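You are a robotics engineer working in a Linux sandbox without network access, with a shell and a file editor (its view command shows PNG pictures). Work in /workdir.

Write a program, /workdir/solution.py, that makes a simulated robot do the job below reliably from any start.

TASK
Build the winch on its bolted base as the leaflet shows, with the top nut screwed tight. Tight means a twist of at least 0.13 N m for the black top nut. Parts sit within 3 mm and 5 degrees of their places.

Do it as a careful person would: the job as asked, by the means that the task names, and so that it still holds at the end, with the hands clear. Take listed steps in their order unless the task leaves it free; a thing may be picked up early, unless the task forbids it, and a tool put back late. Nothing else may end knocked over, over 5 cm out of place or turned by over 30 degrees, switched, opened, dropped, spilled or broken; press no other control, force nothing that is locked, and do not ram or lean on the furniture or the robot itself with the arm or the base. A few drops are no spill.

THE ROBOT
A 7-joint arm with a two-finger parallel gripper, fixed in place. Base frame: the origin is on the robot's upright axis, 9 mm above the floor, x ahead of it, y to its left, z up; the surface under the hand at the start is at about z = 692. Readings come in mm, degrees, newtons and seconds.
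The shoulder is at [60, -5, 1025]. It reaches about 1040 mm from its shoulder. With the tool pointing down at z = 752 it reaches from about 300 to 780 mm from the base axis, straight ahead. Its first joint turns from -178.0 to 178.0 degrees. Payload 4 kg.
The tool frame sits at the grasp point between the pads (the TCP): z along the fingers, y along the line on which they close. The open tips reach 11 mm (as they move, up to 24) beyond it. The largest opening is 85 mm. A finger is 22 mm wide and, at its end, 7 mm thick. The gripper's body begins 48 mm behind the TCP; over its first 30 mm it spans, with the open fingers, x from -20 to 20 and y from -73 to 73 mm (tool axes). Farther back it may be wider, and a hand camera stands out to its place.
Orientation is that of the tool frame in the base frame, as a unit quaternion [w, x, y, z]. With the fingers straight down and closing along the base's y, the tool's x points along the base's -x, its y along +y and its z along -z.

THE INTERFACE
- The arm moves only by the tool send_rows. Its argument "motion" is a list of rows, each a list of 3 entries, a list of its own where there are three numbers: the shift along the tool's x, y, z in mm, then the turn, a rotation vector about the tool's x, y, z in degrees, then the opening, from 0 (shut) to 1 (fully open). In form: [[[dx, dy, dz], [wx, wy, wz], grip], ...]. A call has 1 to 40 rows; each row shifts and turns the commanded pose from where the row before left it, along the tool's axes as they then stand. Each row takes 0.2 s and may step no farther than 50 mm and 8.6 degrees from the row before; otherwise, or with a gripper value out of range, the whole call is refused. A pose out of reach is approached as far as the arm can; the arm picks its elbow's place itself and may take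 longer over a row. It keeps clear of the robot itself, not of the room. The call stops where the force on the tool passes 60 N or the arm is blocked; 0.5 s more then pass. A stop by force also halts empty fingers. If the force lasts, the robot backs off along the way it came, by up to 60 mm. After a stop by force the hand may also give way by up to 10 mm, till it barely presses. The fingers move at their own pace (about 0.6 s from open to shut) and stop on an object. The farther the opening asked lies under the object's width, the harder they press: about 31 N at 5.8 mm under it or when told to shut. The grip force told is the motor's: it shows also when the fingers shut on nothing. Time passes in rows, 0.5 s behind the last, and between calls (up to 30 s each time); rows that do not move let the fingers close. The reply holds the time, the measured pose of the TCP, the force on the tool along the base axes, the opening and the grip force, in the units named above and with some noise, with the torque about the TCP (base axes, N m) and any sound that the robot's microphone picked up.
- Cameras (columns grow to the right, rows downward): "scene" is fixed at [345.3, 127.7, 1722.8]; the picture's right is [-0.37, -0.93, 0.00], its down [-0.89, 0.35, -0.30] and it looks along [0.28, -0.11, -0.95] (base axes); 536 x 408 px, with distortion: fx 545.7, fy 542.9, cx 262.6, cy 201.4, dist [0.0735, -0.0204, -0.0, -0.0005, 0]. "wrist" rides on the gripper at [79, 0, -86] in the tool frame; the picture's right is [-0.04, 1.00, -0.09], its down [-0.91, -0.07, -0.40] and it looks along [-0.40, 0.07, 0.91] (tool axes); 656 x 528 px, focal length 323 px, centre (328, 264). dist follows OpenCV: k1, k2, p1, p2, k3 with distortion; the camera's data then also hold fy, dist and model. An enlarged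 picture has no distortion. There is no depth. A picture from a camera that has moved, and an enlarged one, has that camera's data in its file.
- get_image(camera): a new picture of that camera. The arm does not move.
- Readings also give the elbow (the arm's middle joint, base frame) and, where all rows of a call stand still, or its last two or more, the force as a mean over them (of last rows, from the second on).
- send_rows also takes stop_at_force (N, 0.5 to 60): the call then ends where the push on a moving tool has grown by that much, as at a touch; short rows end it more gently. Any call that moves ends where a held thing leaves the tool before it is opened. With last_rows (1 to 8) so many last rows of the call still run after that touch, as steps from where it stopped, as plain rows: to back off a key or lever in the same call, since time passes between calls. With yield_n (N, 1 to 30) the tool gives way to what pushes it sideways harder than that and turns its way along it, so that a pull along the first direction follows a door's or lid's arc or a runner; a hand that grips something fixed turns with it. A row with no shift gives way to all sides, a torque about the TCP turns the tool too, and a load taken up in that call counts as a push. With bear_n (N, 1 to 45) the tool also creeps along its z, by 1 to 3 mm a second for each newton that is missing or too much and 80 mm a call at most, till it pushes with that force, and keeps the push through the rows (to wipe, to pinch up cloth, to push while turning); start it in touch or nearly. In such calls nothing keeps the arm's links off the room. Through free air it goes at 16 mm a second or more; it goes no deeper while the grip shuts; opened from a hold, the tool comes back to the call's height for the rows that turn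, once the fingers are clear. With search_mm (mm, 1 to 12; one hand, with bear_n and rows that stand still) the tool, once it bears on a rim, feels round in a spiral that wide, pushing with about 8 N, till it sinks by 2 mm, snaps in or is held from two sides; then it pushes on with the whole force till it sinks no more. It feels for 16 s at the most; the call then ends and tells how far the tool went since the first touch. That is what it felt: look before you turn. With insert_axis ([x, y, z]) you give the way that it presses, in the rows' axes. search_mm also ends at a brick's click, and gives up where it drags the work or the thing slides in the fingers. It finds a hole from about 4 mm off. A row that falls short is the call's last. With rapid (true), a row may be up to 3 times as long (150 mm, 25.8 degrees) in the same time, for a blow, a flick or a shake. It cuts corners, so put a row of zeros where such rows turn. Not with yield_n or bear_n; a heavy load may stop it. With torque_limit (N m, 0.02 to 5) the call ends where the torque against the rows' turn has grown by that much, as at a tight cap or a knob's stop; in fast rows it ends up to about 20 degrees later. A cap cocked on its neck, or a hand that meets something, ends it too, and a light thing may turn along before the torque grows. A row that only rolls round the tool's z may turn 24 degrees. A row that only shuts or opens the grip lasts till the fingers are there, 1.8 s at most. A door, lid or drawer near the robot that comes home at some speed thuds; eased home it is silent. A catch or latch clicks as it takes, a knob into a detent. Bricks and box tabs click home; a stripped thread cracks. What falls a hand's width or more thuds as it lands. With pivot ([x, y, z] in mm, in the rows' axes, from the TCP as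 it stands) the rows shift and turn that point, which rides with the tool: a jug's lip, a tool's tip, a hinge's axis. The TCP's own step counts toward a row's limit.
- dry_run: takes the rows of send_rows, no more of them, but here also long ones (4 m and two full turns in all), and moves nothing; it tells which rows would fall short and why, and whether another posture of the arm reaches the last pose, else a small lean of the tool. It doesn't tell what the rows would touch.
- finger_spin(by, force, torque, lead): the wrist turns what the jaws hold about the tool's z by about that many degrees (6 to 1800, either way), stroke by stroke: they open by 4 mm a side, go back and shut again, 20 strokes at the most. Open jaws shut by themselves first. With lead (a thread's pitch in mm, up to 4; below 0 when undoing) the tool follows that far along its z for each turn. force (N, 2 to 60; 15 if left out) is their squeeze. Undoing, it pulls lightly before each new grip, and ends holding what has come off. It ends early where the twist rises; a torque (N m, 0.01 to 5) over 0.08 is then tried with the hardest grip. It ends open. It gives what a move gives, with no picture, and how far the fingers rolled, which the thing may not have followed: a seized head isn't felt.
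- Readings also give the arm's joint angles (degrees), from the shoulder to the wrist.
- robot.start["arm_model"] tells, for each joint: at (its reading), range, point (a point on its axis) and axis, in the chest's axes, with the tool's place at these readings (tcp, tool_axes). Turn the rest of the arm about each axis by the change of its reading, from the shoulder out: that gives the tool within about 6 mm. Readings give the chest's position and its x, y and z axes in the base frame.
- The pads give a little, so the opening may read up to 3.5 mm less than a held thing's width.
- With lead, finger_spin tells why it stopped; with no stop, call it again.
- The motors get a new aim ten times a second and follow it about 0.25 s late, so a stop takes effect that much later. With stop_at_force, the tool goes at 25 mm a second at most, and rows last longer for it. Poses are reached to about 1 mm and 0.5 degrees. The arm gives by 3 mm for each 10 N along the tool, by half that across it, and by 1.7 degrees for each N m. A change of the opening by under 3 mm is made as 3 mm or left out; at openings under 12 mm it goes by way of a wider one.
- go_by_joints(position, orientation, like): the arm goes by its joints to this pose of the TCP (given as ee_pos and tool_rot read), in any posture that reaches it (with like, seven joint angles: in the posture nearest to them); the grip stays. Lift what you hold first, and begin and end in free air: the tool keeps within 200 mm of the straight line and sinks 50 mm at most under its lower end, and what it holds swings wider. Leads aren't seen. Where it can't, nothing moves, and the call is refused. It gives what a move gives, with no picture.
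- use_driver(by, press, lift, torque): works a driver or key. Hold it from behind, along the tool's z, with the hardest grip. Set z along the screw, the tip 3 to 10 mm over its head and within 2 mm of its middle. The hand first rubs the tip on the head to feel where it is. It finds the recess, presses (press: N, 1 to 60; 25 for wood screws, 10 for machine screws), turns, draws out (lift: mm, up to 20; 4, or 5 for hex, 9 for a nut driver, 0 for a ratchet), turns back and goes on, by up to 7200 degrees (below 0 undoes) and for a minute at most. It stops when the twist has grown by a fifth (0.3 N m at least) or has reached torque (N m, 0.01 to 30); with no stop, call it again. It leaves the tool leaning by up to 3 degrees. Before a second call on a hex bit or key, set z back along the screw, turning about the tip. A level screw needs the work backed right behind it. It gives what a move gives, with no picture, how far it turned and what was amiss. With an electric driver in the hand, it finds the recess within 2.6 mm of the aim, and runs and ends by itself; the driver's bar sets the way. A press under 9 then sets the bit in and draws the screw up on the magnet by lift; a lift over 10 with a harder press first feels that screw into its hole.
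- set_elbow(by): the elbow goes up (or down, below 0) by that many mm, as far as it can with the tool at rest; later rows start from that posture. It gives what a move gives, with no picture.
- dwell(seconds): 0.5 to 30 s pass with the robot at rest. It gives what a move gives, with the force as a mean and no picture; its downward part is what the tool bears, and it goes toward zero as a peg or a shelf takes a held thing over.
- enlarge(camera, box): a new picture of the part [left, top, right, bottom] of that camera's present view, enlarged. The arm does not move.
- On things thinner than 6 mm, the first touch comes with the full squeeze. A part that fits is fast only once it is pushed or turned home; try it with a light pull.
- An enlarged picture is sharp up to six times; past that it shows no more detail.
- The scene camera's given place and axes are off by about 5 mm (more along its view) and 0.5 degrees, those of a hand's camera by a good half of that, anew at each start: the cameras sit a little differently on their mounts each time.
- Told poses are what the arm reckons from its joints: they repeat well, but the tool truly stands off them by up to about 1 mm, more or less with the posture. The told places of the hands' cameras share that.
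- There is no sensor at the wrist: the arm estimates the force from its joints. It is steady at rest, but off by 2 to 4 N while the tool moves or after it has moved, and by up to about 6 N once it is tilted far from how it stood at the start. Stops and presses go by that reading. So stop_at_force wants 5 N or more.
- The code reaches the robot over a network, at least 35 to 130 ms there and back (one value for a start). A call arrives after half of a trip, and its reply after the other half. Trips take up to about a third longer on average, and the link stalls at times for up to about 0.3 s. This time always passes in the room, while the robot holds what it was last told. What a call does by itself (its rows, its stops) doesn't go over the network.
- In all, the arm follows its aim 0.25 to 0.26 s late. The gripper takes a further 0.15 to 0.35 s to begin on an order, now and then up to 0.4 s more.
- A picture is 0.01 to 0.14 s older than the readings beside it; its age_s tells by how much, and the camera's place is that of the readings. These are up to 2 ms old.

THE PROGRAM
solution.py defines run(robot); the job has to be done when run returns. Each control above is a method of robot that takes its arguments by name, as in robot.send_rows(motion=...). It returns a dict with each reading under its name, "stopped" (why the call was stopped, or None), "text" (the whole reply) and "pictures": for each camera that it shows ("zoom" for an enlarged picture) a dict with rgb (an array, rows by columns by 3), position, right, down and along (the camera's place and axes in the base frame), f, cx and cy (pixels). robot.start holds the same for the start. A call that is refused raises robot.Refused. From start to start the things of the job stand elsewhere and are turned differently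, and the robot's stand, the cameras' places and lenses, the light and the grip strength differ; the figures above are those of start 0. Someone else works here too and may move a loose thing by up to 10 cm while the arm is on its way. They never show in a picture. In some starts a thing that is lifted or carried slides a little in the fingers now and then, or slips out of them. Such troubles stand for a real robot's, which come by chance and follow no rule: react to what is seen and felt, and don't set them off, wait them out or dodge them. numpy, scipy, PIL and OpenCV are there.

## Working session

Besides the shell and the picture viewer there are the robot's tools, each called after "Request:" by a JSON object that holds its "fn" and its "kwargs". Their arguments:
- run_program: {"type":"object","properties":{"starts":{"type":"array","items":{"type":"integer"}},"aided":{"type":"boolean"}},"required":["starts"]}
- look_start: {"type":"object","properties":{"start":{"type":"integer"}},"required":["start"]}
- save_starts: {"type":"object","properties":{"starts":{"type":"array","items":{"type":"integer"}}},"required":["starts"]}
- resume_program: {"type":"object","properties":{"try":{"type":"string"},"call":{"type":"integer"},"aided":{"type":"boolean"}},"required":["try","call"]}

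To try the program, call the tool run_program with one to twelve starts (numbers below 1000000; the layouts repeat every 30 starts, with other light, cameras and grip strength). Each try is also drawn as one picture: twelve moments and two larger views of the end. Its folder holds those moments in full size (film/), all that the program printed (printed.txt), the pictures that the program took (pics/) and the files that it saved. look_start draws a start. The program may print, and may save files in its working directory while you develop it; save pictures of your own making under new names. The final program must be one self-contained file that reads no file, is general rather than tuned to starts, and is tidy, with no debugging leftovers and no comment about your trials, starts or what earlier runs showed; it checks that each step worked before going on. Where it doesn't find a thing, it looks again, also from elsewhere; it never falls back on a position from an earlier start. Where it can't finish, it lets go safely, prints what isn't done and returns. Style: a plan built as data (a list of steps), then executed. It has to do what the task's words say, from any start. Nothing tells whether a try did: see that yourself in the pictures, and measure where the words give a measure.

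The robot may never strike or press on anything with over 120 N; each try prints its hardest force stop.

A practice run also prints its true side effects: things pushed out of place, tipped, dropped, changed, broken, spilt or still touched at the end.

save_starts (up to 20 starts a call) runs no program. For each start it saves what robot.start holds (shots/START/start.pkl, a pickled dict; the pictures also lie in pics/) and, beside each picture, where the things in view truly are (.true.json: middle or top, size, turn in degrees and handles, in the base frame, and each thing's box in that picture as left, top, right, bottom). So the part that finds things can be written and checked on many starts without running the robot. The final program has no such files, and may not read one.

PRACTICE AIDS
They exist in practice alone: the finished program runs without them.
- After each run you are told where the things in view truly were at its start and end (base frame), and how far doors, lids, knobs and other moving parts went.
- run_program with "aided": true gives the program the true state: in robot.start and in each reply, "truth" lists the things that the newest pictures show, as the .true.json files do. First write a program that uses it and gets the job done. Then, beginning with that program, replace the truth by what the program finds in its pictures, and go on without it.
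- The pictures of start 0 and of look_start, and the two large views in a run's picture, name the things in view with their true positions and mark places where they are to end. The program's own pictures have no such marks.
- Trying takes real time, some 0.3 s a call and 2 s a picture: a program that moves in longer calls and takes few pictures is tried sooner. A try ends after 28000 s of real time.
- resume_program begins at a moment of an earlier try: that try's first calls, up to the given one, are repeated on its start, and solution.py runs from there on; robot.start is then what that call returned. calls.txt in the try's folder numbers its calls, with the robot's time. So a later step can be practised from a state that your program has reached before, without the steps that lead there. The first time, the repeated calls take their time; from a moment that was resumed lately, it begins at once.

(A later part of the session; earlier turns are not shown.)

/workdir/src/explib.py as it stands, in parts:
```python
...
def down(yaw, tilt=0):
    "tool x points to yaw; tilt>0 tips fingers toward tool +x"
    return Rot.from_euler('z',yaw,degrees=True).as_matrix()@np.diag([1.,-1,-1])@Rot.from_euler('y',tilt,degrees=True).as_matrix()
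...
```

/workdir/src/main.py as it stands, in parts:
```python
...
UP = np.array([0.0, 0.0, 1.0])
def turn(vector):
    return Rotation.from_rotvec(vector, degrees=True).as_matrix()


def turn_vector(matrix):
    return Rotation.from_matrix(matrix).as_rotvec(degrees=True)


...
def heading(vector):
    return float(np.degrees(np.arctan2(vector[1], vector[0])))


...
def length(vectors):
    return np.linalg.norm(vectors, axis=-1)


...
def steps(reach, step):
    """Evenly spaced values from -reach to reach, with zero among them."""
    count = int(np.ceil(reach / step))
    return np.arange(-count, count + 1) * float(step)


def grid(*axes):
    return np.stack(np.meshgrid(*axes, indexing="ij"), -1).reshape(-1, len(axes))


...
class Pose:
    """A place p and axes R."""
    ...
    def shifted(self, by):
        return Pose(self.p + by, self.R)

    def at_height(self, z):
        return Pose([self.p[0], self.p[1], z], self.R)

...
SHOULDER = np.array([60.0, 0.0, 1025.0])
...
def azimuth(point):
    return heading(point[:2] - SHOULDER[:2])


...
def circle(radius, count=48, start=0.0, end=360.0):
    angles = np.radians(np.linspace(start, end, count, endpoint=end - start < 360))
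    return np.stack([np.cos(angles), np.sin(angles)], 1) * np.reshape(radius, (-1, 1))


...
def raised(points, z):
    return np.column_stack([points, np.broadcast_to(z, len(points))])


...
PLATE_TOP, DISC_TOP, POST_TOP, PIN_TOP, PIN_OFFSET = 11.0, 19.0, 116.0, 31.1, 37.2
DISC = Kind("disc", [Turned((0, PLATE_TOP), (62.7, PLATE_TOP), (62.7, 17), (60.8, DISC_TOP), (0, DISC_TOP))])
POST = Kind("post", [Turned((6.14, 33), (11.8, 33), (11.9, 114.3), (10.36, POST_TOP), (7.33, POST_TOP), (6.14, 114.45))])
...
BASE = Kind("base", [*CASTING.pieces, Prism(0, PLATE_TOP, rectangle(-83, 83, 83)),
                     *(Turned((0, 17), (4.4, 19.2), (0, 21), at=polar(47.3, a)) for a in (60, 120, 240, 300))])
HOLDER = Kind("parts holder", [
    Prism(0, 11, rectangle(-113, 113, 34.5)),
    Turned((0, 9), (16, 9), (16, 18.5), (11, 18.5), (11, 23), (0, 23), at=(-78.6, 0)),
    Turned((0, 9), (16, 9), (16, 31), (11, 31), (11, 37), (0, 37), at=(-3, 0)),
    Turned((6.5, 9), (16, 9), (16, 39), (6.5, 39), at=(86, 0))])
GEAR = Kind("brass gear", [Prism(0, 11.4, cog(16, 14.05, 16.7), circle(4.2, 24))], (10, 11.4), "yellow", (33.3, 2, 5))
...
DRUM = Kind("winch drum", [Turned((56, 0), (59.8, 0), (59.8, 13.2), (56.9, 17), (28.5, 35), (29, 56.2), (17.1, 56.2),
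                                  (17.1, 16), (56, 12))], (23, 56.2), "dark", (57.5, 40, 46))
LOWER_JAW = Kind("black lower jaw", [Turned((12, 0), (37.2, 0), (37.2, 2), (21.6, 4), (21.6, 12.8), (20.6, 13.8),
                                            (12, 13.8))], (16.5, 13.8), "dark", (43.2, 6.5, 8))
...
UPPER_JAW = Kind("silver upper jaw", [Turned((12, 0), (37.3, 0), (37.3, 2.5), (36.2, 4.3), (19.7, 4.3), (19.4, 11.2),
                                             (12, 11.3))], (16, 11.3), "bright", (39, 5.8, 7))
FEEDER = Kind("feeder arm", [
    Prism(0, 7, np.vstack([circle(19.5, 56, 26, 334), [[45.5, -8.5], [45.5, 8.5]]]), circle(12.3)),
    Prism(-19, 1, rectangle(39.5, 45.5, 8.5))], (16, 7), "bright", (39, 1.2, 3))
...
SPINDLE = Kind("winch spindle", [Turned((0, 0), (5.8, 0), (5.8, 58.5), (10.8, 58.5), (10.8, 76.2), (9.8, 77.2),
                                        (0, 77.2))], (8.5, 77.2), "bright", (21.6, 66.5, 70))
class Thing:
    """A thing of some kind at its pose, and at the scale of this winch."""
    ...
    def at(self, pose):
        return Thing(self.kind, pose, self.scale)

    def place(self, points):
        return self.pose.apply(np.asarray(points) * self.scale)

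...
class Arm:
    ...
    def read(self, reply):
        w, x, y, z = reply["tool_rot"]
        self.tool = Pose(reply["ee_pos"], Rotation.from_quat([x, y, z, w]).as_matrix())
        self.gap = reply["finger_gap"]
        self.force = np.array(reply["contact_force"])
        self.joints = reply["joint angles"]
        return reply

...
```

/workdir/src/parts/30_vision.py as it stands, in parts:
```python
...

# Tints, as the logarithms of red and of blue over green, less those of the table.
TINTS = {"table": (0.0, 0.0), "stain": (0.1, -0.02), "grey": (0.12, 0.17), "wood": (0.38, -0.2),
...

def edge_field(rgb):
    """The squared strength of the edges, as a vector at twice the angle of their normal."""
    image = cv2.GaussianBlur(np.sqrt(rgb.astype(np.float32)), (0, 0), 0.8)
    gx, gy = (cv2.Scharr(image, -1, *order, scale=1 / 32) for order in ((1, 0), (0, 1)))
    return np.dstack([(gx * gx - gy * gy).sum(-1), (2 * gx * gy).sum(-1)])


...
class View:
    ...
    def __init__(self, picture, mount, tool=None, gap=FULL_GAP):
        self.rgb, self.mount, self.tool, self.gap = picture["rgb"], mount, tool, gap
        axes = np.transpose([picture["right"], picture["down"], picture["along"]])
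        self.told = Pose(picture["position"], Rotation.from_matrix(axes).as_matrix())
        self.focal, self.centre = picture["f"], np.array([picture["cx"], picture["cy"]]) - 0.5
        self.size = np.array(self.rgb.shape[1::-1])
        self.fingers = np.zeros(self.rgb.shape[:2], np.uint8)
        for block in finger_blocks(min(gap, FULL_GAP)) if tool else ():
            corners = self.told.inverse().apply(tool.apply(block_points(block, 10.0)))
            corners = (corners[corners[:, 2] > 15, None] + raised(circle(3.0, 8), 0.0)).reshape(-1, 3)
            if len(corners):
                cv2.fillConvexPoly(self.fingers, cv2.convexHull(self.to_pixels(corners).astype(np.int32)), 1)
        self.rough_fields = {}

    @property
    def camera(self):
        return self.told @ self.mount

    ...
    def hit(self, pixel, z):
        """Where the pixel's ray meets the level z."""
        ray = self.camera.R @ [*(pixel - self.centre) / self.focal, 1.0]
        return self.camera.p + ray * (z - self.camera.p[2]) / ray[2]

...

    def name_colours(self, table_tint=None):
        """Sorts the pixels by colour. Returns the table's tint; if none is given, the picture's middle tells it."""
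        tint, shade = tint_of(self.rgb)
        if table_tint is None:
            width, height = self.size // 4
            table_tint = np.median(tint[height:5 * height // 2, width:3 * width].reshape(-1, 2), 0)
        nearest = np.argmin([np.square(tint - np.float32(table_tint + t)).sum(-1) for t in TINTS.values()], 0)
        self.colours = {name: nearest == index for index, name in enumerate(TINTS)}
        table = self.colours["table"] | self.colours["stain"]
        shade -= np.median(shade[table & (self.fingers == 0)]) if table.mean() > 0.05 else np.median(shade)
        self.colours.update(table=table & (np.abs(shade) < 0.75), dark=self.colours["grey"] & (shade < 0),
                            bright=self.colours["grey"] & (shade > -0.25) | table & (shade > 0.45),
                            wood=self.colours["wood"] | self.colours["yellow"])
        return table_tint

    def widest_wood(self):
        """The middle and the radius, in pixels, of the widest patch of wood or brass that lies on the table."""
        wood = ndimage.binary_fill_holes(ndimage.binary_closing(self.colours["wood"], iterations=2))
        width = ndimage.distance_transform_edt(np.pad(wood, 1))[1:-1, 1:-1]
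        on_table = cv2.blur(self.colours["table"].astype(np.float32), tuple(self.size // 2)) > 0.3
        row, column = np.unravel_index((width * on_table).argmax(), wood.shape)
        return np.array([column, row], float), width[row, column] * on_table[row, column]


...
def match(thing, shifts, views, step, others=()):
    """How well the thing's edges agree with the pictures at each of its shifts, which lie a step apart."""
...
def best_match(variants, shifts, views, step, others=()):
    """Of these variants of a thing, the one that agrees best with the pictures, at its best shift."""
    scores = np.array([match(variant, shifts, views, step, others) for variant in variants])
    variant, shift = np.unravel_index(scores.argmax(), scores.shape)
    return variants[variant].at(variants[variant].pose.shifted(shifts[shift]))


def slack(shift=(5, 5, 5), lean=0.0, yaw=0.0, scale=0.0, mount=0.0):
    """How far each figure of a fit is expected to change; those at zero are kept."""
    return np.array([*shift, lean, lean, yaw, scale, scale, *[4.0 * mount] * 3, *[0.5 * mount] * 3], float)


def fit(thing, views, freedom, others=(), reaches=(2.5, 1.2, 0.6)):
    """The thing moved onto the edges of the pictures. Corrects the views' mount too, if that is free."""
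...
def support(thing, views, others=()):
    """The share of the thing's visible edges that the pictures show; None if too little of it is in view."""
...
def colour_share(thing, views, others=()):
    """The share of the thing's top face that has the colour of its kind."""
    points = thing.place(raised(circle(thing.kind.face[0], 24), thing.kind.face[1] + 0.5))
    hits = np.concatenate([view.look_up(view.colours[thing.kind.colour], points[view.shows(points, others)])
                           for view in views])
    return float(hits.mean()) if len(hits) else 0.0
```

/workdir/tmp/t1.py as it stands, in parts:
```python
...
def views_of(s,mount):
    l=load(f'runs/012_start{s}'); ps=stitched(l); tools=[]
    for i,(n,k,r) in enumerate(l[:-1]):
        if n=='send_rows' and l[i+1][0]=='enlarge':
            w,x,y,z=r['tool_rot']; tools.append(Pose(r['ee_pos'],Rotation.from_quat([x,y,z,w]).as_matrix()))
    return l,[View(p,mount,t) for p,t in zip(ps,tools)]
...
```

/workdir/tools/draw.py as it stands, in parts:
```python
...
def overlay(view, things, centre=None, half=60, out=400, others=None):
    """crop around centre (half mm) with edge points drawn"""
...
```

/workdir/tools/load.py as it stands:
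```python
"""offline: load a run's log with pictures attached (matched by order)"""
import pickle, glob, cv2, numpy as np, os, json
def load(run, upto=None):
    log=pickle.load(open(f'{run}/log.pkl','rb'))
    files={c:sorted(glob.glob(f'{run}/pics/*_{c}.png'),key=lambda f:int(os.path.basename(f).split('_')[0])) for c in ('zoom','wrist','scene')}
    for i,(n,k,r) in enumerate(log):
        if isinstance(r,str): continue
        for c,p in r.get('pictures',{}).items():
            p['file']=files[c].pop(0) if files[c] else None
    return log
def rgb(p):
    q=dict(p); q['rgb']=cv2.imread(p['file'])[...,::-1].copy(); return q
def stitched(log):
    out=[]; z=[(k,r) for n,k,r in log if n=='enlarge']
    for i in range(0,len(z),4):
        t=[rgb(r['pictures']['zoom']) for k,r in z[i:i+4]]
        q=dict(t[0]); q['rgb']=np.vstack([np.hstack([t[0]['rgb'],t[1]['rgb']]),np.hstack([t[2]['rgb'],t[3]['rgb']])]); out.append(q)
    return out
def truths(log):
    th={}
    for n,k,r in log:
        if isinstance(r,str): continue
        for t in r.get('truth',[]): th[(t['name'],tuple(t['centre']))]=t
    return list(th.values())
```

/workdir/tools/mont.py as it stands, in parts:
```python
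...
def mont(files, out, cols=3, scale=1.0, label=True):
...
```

View /workdir/tmp/a.png

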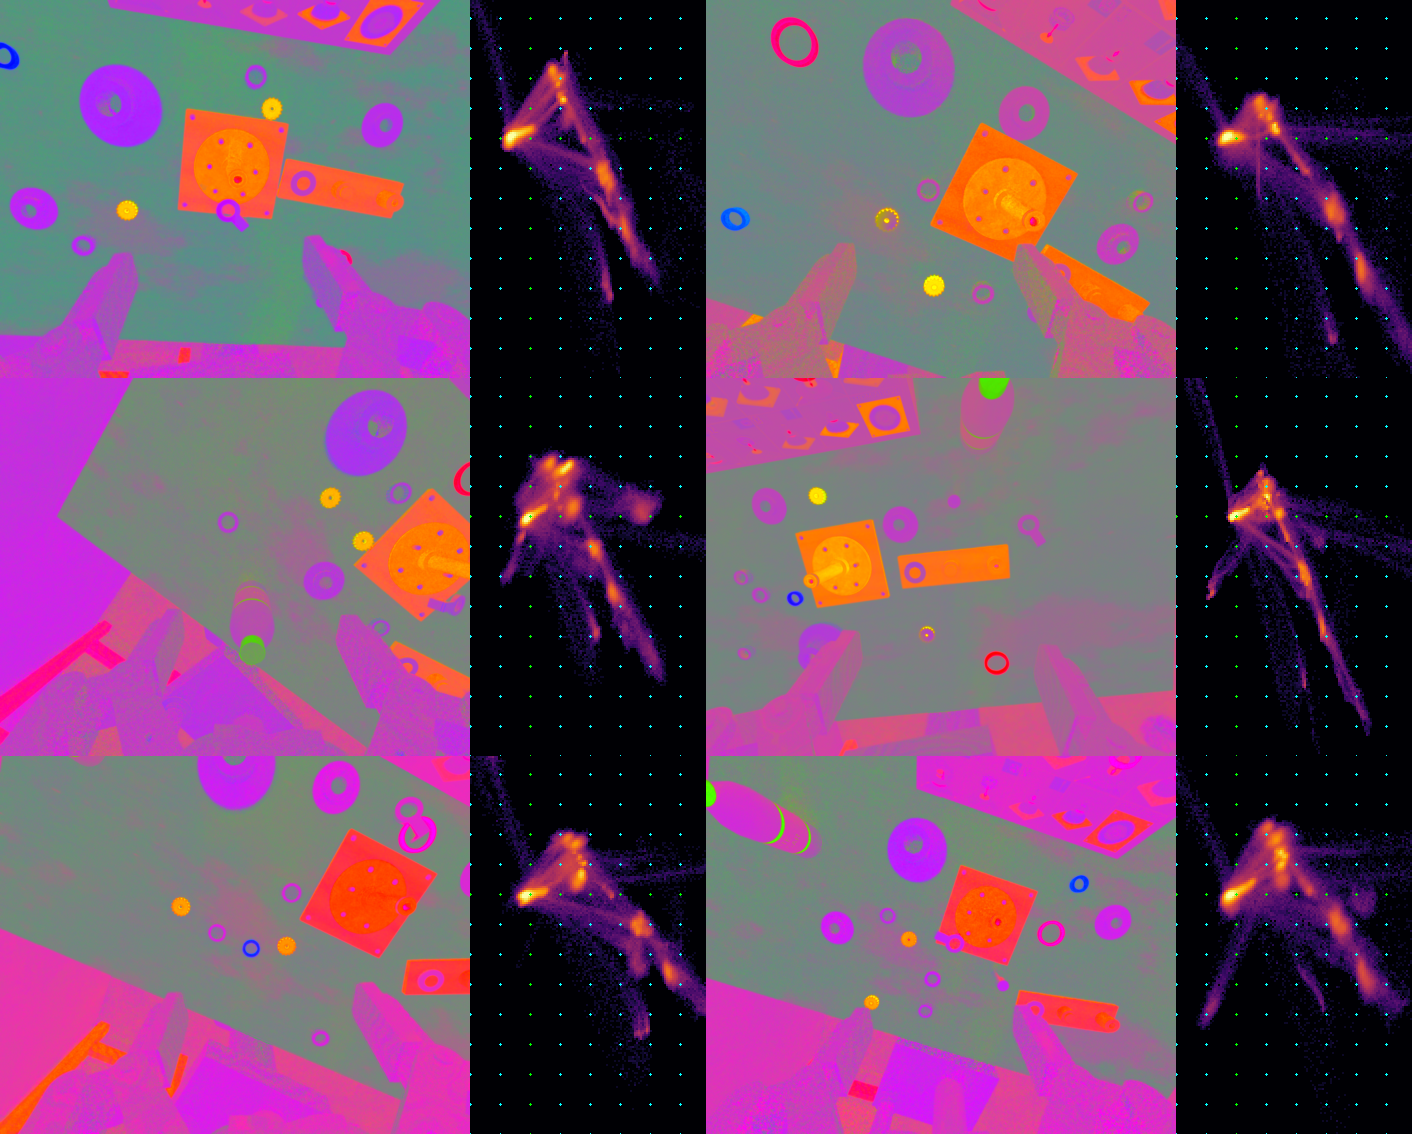

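```bash
cd /workdir && python3 - <<'EOF'
import re
p='src/parts/30_vision.py'; s=open(p).read()
a=s.index('# Tints, as the'); b=s.index('def edge_field')
s=s[:a]+'''# A tint is the logarithm of red and of blue over green. Colours are told by how they differ from the
# table: the ranges of that difference's direction, of its size (grey is at 1) and of the log brightness.
COLOURS = {"table": ((-180, 180), (0.0, 0.58), (-0.9, 0.6)),
           "dark": ((10, 90), (0.5, 1.9), (-9, 0.0)),
           "bright": ((5, 90), (0.5, 2.6), (-0.25, 9)),
           "wood": ((-80, -5), (1.1, 99), (-9, 9)),
           "yellow": ((-80, -38), (1.8, 99), (-9, 9)),
           "red": ((-25, 25), (2.4, 99), (-9, 9)),
           "blue": ((92, 140), (1.2, 99), (-9, 9))}


'''+s[b:]
a=s.index('    def name_colours'); b=s.index('    def widest_wood')
s=s[:a]+'''    def name_colours(self, palette=None):
        """Sorts the pixels by colour. Returns the palette, which is the table's tint and its distance from grey."""
        logs = np.log(cv2.GaussianBlur(self.rgb.astype(np.float32), (0, 0), 1.2) + 3)
        tint, shade = logs[..., 0] - logs[..., 1] + 1j * (logs[..., 2] - logs[..., 1]), logs.mean(-1)
        if palette is None:
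            width, height = self.size // 6
            middle = tint[height:4 * height:8, width:5 * width:8].ravel()
            commonest = max(middle[::10], key=lambda one: (np.abs(middle - one) < 0.02).sum())
            paleness = ((tint - commonest) * (0.9 - 0.43j)).real
            palette = commonest, np.median(paleness[paleness >= min(0.08, paleness.max())])
        offset = (tint - palette[0]) / palette[1]
        plain = (np.abs(offset) < 0.4) & (self.fingers == 0)
        measures = np.angle(offset, deg=True), np.abs(offset), shade - np.median(shade[plain] if plain.any() else shade)
        self.colours = {name: np.all([(low <= value) & (value <= high) for value, (low, high) in zip(measures, ranges)], 0)
                        for name, ranges in COLOURS.items()}
        return palette

'''+s[b:]
s=s.replace("        self.rough_fields = {}\n","        self.rough_fields, self.colours = {}, {}\n")
open(p,'w').write(s)
EOF
cat src/parts/*.py > src/main.py; python3 tmp/t1.py; python3 -c "
import cv2; i=cv2.imread('/workdir/tmp/a.png'); cv2.imwrite('/workdir/tmp/a.png',cv2.resize(i,None,fx=.75,fy=.75,interpolation=3))"
```

```text
import 0.20844221115112305
0 (np.complex64(-0.16233873-0.32048893j), np.float32(0.21463764))
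2 (np.complex64(-0.3111682-0.22460175j), np.float32(0.19644195))
3 (np.complex64(-0.10435486-0.11107302j), np.float32(0.1611274))
7 (np.complex64(-0.18977642-0.20266819j), np.float32(0.1981296))
8 (np.complex64(0.05366659-0.25454378j), np.float32(0.15425114))
9 (np.complex64(-0.07896471-0.24148083j), np.float32(0.13263232))
10 (np.complex64(-0.27978182-0.27401018j), np.float32(0.27066788))
11 (np.complex64(-0.1372447-0.25244617j), np.float32(0.20981535))
```

View /workdir/tmp/a.png

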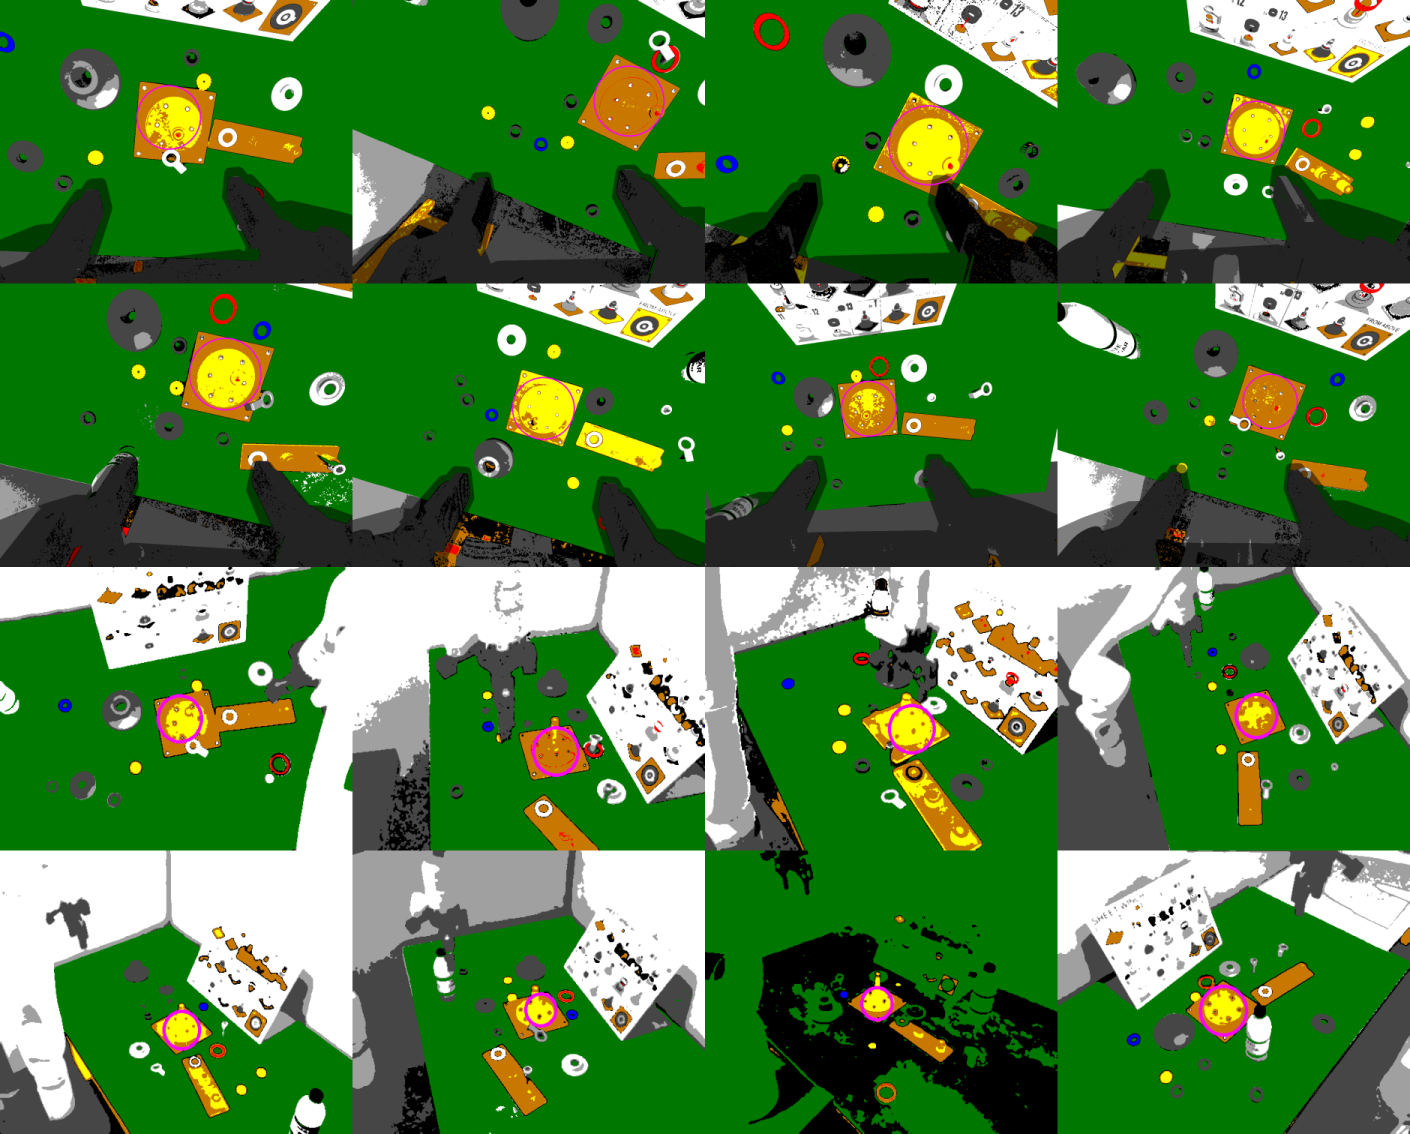

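```bash
cd /workdir && python3 - <<'EOF'
p='src/parts/30_vision.py'; s=open(p).read()
s=s.replace('''            commonest = max(middle[::10], key=lambda one: (np.abs(middle - one) < 0.02).sum())
            paleness = ((tint - commonest) * (0.9 - 0.43j)).real
''','''            greenest = middle[np.argsort((middle / GREEN_TO_GREY).real)[:len(middle) // 3:5]]
            commonest = max(greenest, key=lambda one: (np.abs(greenest - one) < 0.02).sum())
            paleness = ((tint - commonest) / GREEN_TO_GREY).real
''')
s=s.replace('''(1.2, 99), (-9, 9))}
''','''(1.2, 99), (-9, 9))}
GREEN_TO_GREY = 0.9 + 0.43j
''')
open(p,'w').write(s)
EOF
cat > src/parts/35_find.py <<'EOF'


# ---------------------------------------------------------------- finding the things

class Chart:
    """The table round a place as the views show it from above, in square cells."""
    CELL, COUNT = 3.0, 480

    def __init__(self, middle, views):
        self.origin = middle - np.array([1, 1, 0]) * self.CELL * self.COUNT / 2
        self.views = views
        table = ndimage.binary_opening(self.share("table", 0.0) > 0, iterations=2)
        patches, _ = ndimage.label(table)
        self.table = patches == np.bincount(patches[table], minlength=2).argmax()
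        self.extent = self.hull(np.argwhere(self.table))

    def hull(self, cells):
        corners = cv2.convexHull(cells[:, ::-1].astype(np.int32))
        return cv2.fillConvexPoly(np.zeros(self.table.shape, np.uint8), corners, 1) > 0

    def cells(self, points):
        return np.clip(np.rint((points - self.origin)[..., :2] / self.CELL), 0, self.COUNT - 1).astype(int)

    def places(self, mask, height=0.0):
        return raised(np.argwhere(mask) * self.CELL, height) + self.origin

    def share(self, colour, height):
        """For each cell, the share of the views that see this colour at this height above it."""
        votes = np.zeros((2, self.COUNT, self.COUNT), np.float32)
        for view in self.views:
            lens = np.array([[view.focal, 0, view.centre[0]], [0, view.focal, view.centre[1]], [0, 0, 1]])
            plane = np.transpose([[0, self.CELL, 0], [self.CELL, 0, 0], self.origin + UP * height - view.camera.p])
            seen = cv2.warpPerspective((1 - view.fingers) << view.colours[colour], lens @ view.camera.R.T @ plane,
                                       votes.shape[1:], flags=cv2.INTER_NEAREST | cv2.WARP_INVERSE_MAP)
            votes += [seen == 2, seen > 0]
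        return votes[0] / np.maximum(votes[1], 1)

    def footprint(self, things, margin):
        covered = np.any([self.hull(self.cells(thing.outline)) for thing in things], 0)
        return ndimage.distance_transform_edt(~covered) * self.CELL <= margin


class Clutter:
    """Whatever else stands on and round the table: the space through which no view sees bare table."""
    LAYER, TALLEST = 9.0, 270.0

    def __init__(self, chart, things):
        self.chart = chart
        feet = ndimage.binary_opening(chart.extent & ~chart.table & ~chart.footprint(things, 12), iterations=2)
        heights = np.zeros(feet.shape)
        for level in np.arange(0, self.TALLEST, self.LAYER):
            heights[feet & (chart.share("table", level) == 0) & (heights > level - 30)] = level + self.LAYER
        heights[~chart.hull(np.vstack([np.argwhere(chart.table), chart.cells(SHOULDER)]))] = self.TALLEST
        self.block = int(self.LAYER / chart.CELL)
        heights = ndimage.maximum_filter(heights, self.block)[::self.block, ::self.block]
        free = heights[..., None] <= np.arange(0, 2 * self.TALLEST, self.LAYER)
        self.field = (ndimage.distance_transform_edt(free) - 0.5) * self.LAYER

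    def distance(self, points):
        cells = np.moveaxis((points - self.chart.origin) / self.LAYER, -1, 0)
        return ndimage.map_coordinates(self.field, cells, order=1, mode="nearest")


def upright(place, yaw=0.0):
    return Pose(place, turn([0, 0, yaw]))


def find_base(views, levels):
    """The base, with its x along the pins to the robot's right; its disc is sought at these levels."""
    (pixel, _), view = max(((view.widest_wood(), view) for view in views), key=lambda patch: patch[0][1])
    around = grid(steps(24, 4), steps(24, 4), [-DISC_TOP])
    shifts = np.concatenate([view.hit(pixel, level) + around for level in levels])
    disc = best_match([Thing(DISC, Pose([0, 0, 0]), (s, s, 1)) for s in np.arange(0.78, 1.26, 0.03)], shifts, views, 5)
    nearby = grid(steps(4, 2), steps(4, 2), steps(6, 3))
    right = azimuth(disc.pose.p) - 90
    base = best_match([Thing(BASE, upright(disc.pose.p, right + yaw), disc.scale) for yaw in steps(45, 3)],
                      nearby, views, 4)
    post = best_match([Thing(POST, base.pose.shifted(UP * DISC_TOP * (1 - s)), base.scale * [1, 1, s])
                       for s in np.arange(0.78, 1.36, 0.03)], nearby * [1, 1, 0], views, 4)
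    base = fit(Thing(BASE, base.pose.at_height(post.pose.p[2]), post.scale), views,
               slack(yaw=3, scale=0.05, mount=1), reaches=(5, 3, 2, 1.2))
    turns = [base.at(upright(base.pose.p, right + (base.pose.yaw + by - right + 90) % 180 - 90)) for by in (0, 90)]
    return best_match(turns, np.zeros((1, 3)), views, 2)


def find_holder(chart, base):
    wood = (chart.share("wood", PLATE_TOP) > 0.5) & chart.extent & ~chart.footprint([base], 6)
    wood = ndimage.binary_opening(ndimage.binary_fill_holes(wood), iterations=5)
    patches, count = ndimage.label(wood)
    found = []
    for patch in np.argsort(-np.bincount(patches[wood], minlength=1))[:min(count, 3)]:
        places = chart.places(patches == patch)
        along = heading(np.linalg.eigh(np.cov(places[:, :2].T))[1][:, 1])
        variants = [Thing(HOLDER, upright(places.mean(0), along + end + yaw), base.scale)
                    for end in (0, 180) for yaw in steps(8, 2)]
        shifts = grid(steps(48, 3), steps(12, 3), [0]) @ turn([0, 0, along]).T
        holder = fit(best_match(variants, shifts, chart.views, 3), chart.views, slack((5, 5, 0), yaw=3))
        found.append((support(holder, chart.views) or 0.0, holder))
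    merit, holder = max(found, key=lambda entry: entry[0], default=(0.0, None))
    return holder if merit > 0.2 else None


def attitudes(kind, odd):
    """The ways a part usually lies, or the odd ones: propped on something, toppled or upside down."""
    def every(yaw_step, *pitches):
        return [turn([0, 0, yaw]) @ turn([0, pitch, 0]) for yaw in range(0, 360, yaw_step) for pitch in pitches]

    if kind is FEEDER:
        return every(12, 0, -34, 180) if odd else every(12, -18)
    if kind is SPINDLE and odd:
        return every(10, 85)
    if odd:
        return every(45, 12, 26) + every(360, 180) * (kind in (DRUM, LOWER_JAW, UPPER_JAW))
    return [turn([0, 0, yaw]) for yaw in ((0, 5.6, 11.2, 16.9) if kind is GEAR else (0,))]


def loose_slack(kind):
    return slack(lean=15, yaw=10 if kind in (GEAR, FEEDER) else 0)


def sightings(kind, chart, scale, known, odd):
    """The likeliest parts of this kind among what the known things leave unexplained, each with its merit."""
    radius, face = kind.face[0] * scale[0], kind.face[1] * scale[2]
    reach = np.ceil(radius / chart.CELL) + 1
    ring = np.float32(np.abs(np.hypot(*np.meshgrid(steps(reach, 1), steps(reach, 1))) - radius / chart.CELL) < 0.6)
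    tops = []
    for height in np.arange(0 if odd else face, face + 36, 3):
        likely = cv2.filter2D(chart.share(kind.colour, height), -1, ring / ring.sum()) > (0.2 if odd else 0.3)
        tops.append(chart.places(likely & chart.extent & chart.open_ground, height))
    tops = np.concatenate(tops)
    parts = [thing for thing in known if thing.kind.face]
    for thing in parts:
        tops = tops[np.median(thing.distance(tops[:, None] + raised(circle(radius, 6), 0.0)), 1) > 3]
    variants = [Thing(kind, Pose(-axes[:, 2] * face, axes), scale) for axes in attitudes(kind, odd)]
    scores = np.zeros((len(variants), len(tops)))
    tiles = tops[:, :2] // 75 @ [1, 1000]
    for tile in np.unique(tiles):
        scores[:, tiles == tile] = [match(variant, tops[tiles == tile], chart.views, 3) for variant in variants]
    found = []
    while len(found) < 5 and scores.size and scores.max() > 0.08:
        variant, top = np.unravel_index(scores.argmax(), scores.shape)
        scores[:, length((tops - tops[top])[:, :2]) < 20] = 0
        thing = variants[variant].at(variants[variant].pose.shifted(tops[top]))
        thing = fit(thing, chart.views, loose_slack(kind), reaches=(3, 2, 1.2))
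        merit = (support(thing, chart.views, known) or 0.0) * np.sqrt(colour_share(thing, chart.views, known))
        found.append((merit, thing))
    return found


def same_spot(one, other):
    return np.median(other.distance(one.place(raised(circle(one.kind.face[0], 12), one.kind.face[1] - 1.5)))) < 2.5


def find_parts(kinds, chart, scale, known):
    """As many of these parts as the views show; the surest sightings are settled first."""
    missing, found = list(kinds), []
    for odd, least_merit in ((False, 0.5), (True, 0.33)):
        if not odd:
            seen = []
        seen += [entry for kind in {kind.name: kind for kind in missing}.values()
                 for entry in sightings(kind, chart, scale, known + found, odd)]
        for merit, thing in sorted(seen, key=lambda entry: -entry[0]):
            if merit > least_merit and thing.kind in missing and not any(same_spot(thing, other) for other in found):
                missing.remove(thing.kind)
                found.append(thing)
    return found, seen
EOF
python3 - <<'EOF'
p='/workdir/src/parts/35_find.py'; s=open(p).read()
s=s.replace('''        self.extent = self.hull(np.argwhere(self.table))
''','''        self.extent = self.hull(np.argwhere(self.table))
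        self.open_ground = ndimage.binary_fill_holes(ndimage.binary_closing(self.table, iterations=14))
''').replace("likely & chart.extent & chart.open_ground","likely & chart.open_ground")
open(p,'w').write(s)
EOF
cat src/parts/*.py > src/main.py
cat > tmp/t3.py <<'EOF'
import sys; sys.path[:0]=['tmp']
from t1 import *
ims=[]
for s in map(int,sys.argv[1:]):
    m=Pose([0,0,0]); l,vs=views_of(s,m); t0=time.time(); pal=vs[3].name_colours()
    for v in vs: v.name_colours(pal)
    th=truths(l); d=[t for t in th if t['name']=='winch drum'][0]; h=[t for t in th if 'holder' in t['name']][0]
    z=l[0][2]['ee_pos'][2]; t1=time.time()
    base=find_base(vs,np.arange(z-420,z-200,4)); t2=time.time()
    print(s,base.pose.p.round(1),round(base.pose.yaw,1),base.scale.round(3),'true',d['foot_top_z'][0],round(d['size'][0]/120,3),round(d['size'][2]/56,3),'sup %.2f'%support(base,vs),m.p.round(1),turn_vector(m.R).round(2),'t %.1f %.1f'%(t1-t0,t2-t1))
    ch=Chart(base.pose.p,vs); ho=find_holder(ch,base)
    print('   holder',ho and (ho.pose.p.round(1),round(ho.pose.yaw),round(support(ho,vs),2)),h['centre'],h['yaw'],(np.array(h['size'])/base.scale).round(1),'t %.1f'%(time.time()-t2))
    pickle.dump((m,base.pose,base.scale,ho and ho.pose),open(f'tmp/base{s}.pkl','wb'))
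    ims.append(overlay(vs[2],[base],base.pose.p+UP*20,125,460))
    if ho: ims.append(overlay(vs[2],[ho],ho.pose.p+UP*20,135,460))
mont(ims[:8],'tmp/a.png',4)
EOF
python3 tmp/t3.py 0 3 10 8 1 2 5 7 9 11
```

```text
import 0.32887744903564453
0 [586.5 -22.3 692.8] -100.4 [1.003 1.003 0.997] true 692.0 1.0 1.0 sup 0.68 [ 1.3 -0.9  1.4] [ 0.25 -0.05  0.25] t 0.5 6.5
   holder (array([ 534.6, -216.3,  692.8]), -105, 0.34) [534.0, -218.0, 711.0] -105.0 [225.3  68.8  39.1] t 1.9
3 [567.9 -20.  847.8] -101.7 [1.146 1.146 1.054] true 846.0 1.142 1.071 sup 0.72 [-2.1  1.6  1.4] [ 0.12  0.11 -0.04] t 0.5 6.7
   holder (array([ 430.3, -240.4,  847.8]), -106, 0.27) [431.0, -245.0, 867.0] -106.0 [225.9  68.9  39.8] t 2.6
10 [576.  -79.2 730.3] -97.4 [1.052 1.052 0.961] true 733.0 1.042 0.964 sup 0.70 [0.4 0.1 5.6] [-0.06  0.08 -0.  ] t 0.4 7.3
   holder (array([ 475.4, -285.2,  730.3]), -108, 0.34) [474.0, -287.0, 752.0] -108.0 [224.4  68.4  39.5] t 2.2
8 [643.7 139.3 771.8] -80.1 [1.144 1.144 1.066] true 772.0 1.142 1.071 sup 0.80 [-1.8  4.4 -4.3] [-0.01 -0.11 -0.01] t 0.4 5.4
   holder (array([ 515.8, -118.2,  771.8]), -68, 0.3) [516.0, -117.0, 793.0] -68.0 [225.5  68.2  39.4] t 2.2
1 [  -0.8 -506.2  698.3] 175.2 [0.881 0.881 0.975] true 700.0 0.875 0.982 sup 0.76 [3.1 0.7 1.9] [-0.09  0.08  0.07] t 0.4 7.2
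   holder (array([-218.4, -346.1,  698.3]), 164, 0.46) [-220.0, -345.0, 719.0] 164.0 [224.7  68.1  40. ] t 2.0
2 [618.3 134.7 717.6] -86.1 [0.986 0.986 1.059] true 748.0 0.958 1.036 sup 0.85 [ -0.1 -16.2  12.6] [ 0.03 -0.53 -0.02] t 0.4 4.4
   holder (array([ 593.5, -118.3,  717.6]), -59, 0.36) [582.0, -115.0, 768.0] -59.0 [220.1  67.   38.7] t 2.4
5 [634.8  13.7 670.4] -90.9 [1.013 1.013 0.928] true 666.0 1.008 0.946 sup 0.74 [ 0.8  3.6 -2.7] [ 0.16 -0.02 -0.16] t 0.4 5.7
   holder (array([ 544.4, -225.1,  670.4]), -78, 0.32) [546.0, -227.0, 684.0] -78.0 [226.   69.1  39.9] t 0.8
7 [568.9  42.8 737.7] -88.9 [1.048 1.048 1.111] true 745.0 1.033 1.107 sup 0.79 [ 2.5 -4.7 14. ] [-0.04  0.07  0.11] t 0.4 6.9
   holder (array([ 492.2, -202.5,  737.7]), -103, 0.42) [490.0, -204.0, 767.0] -103.0 [224.3  67.8  39.6] t 2.7
9 [583.1  59.3 660.6] -96.7 [0.94  0.94  1.056] true 659.0 0.933 1.071 sup 0.77 [ 0.3  1.  -1. ] [-0.14 -0.29  0.03] t 0.3 6.5
   holder (array([ 522. , -150.6,  660.6]), -99, 0.38) [522.0, -152.0, 680.0] -99.0 [225.5  68.1  39.8] t 2.6
11 [614.8 125.6 783.4] -87.1 [1.119 1.119 1.173] true 790.0 1.108 1.179 sup 0.74 [ 2.2 -4.6  6.1] [-0.12  0.22  0.12] t 0.3 6.7
   holder (array([ 465.5, -160.7,  783.4]), -78, 0.42) [463.0, -161.0, 813.0] -78.0 [224.3  67.9  39.2] t 2.7
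```

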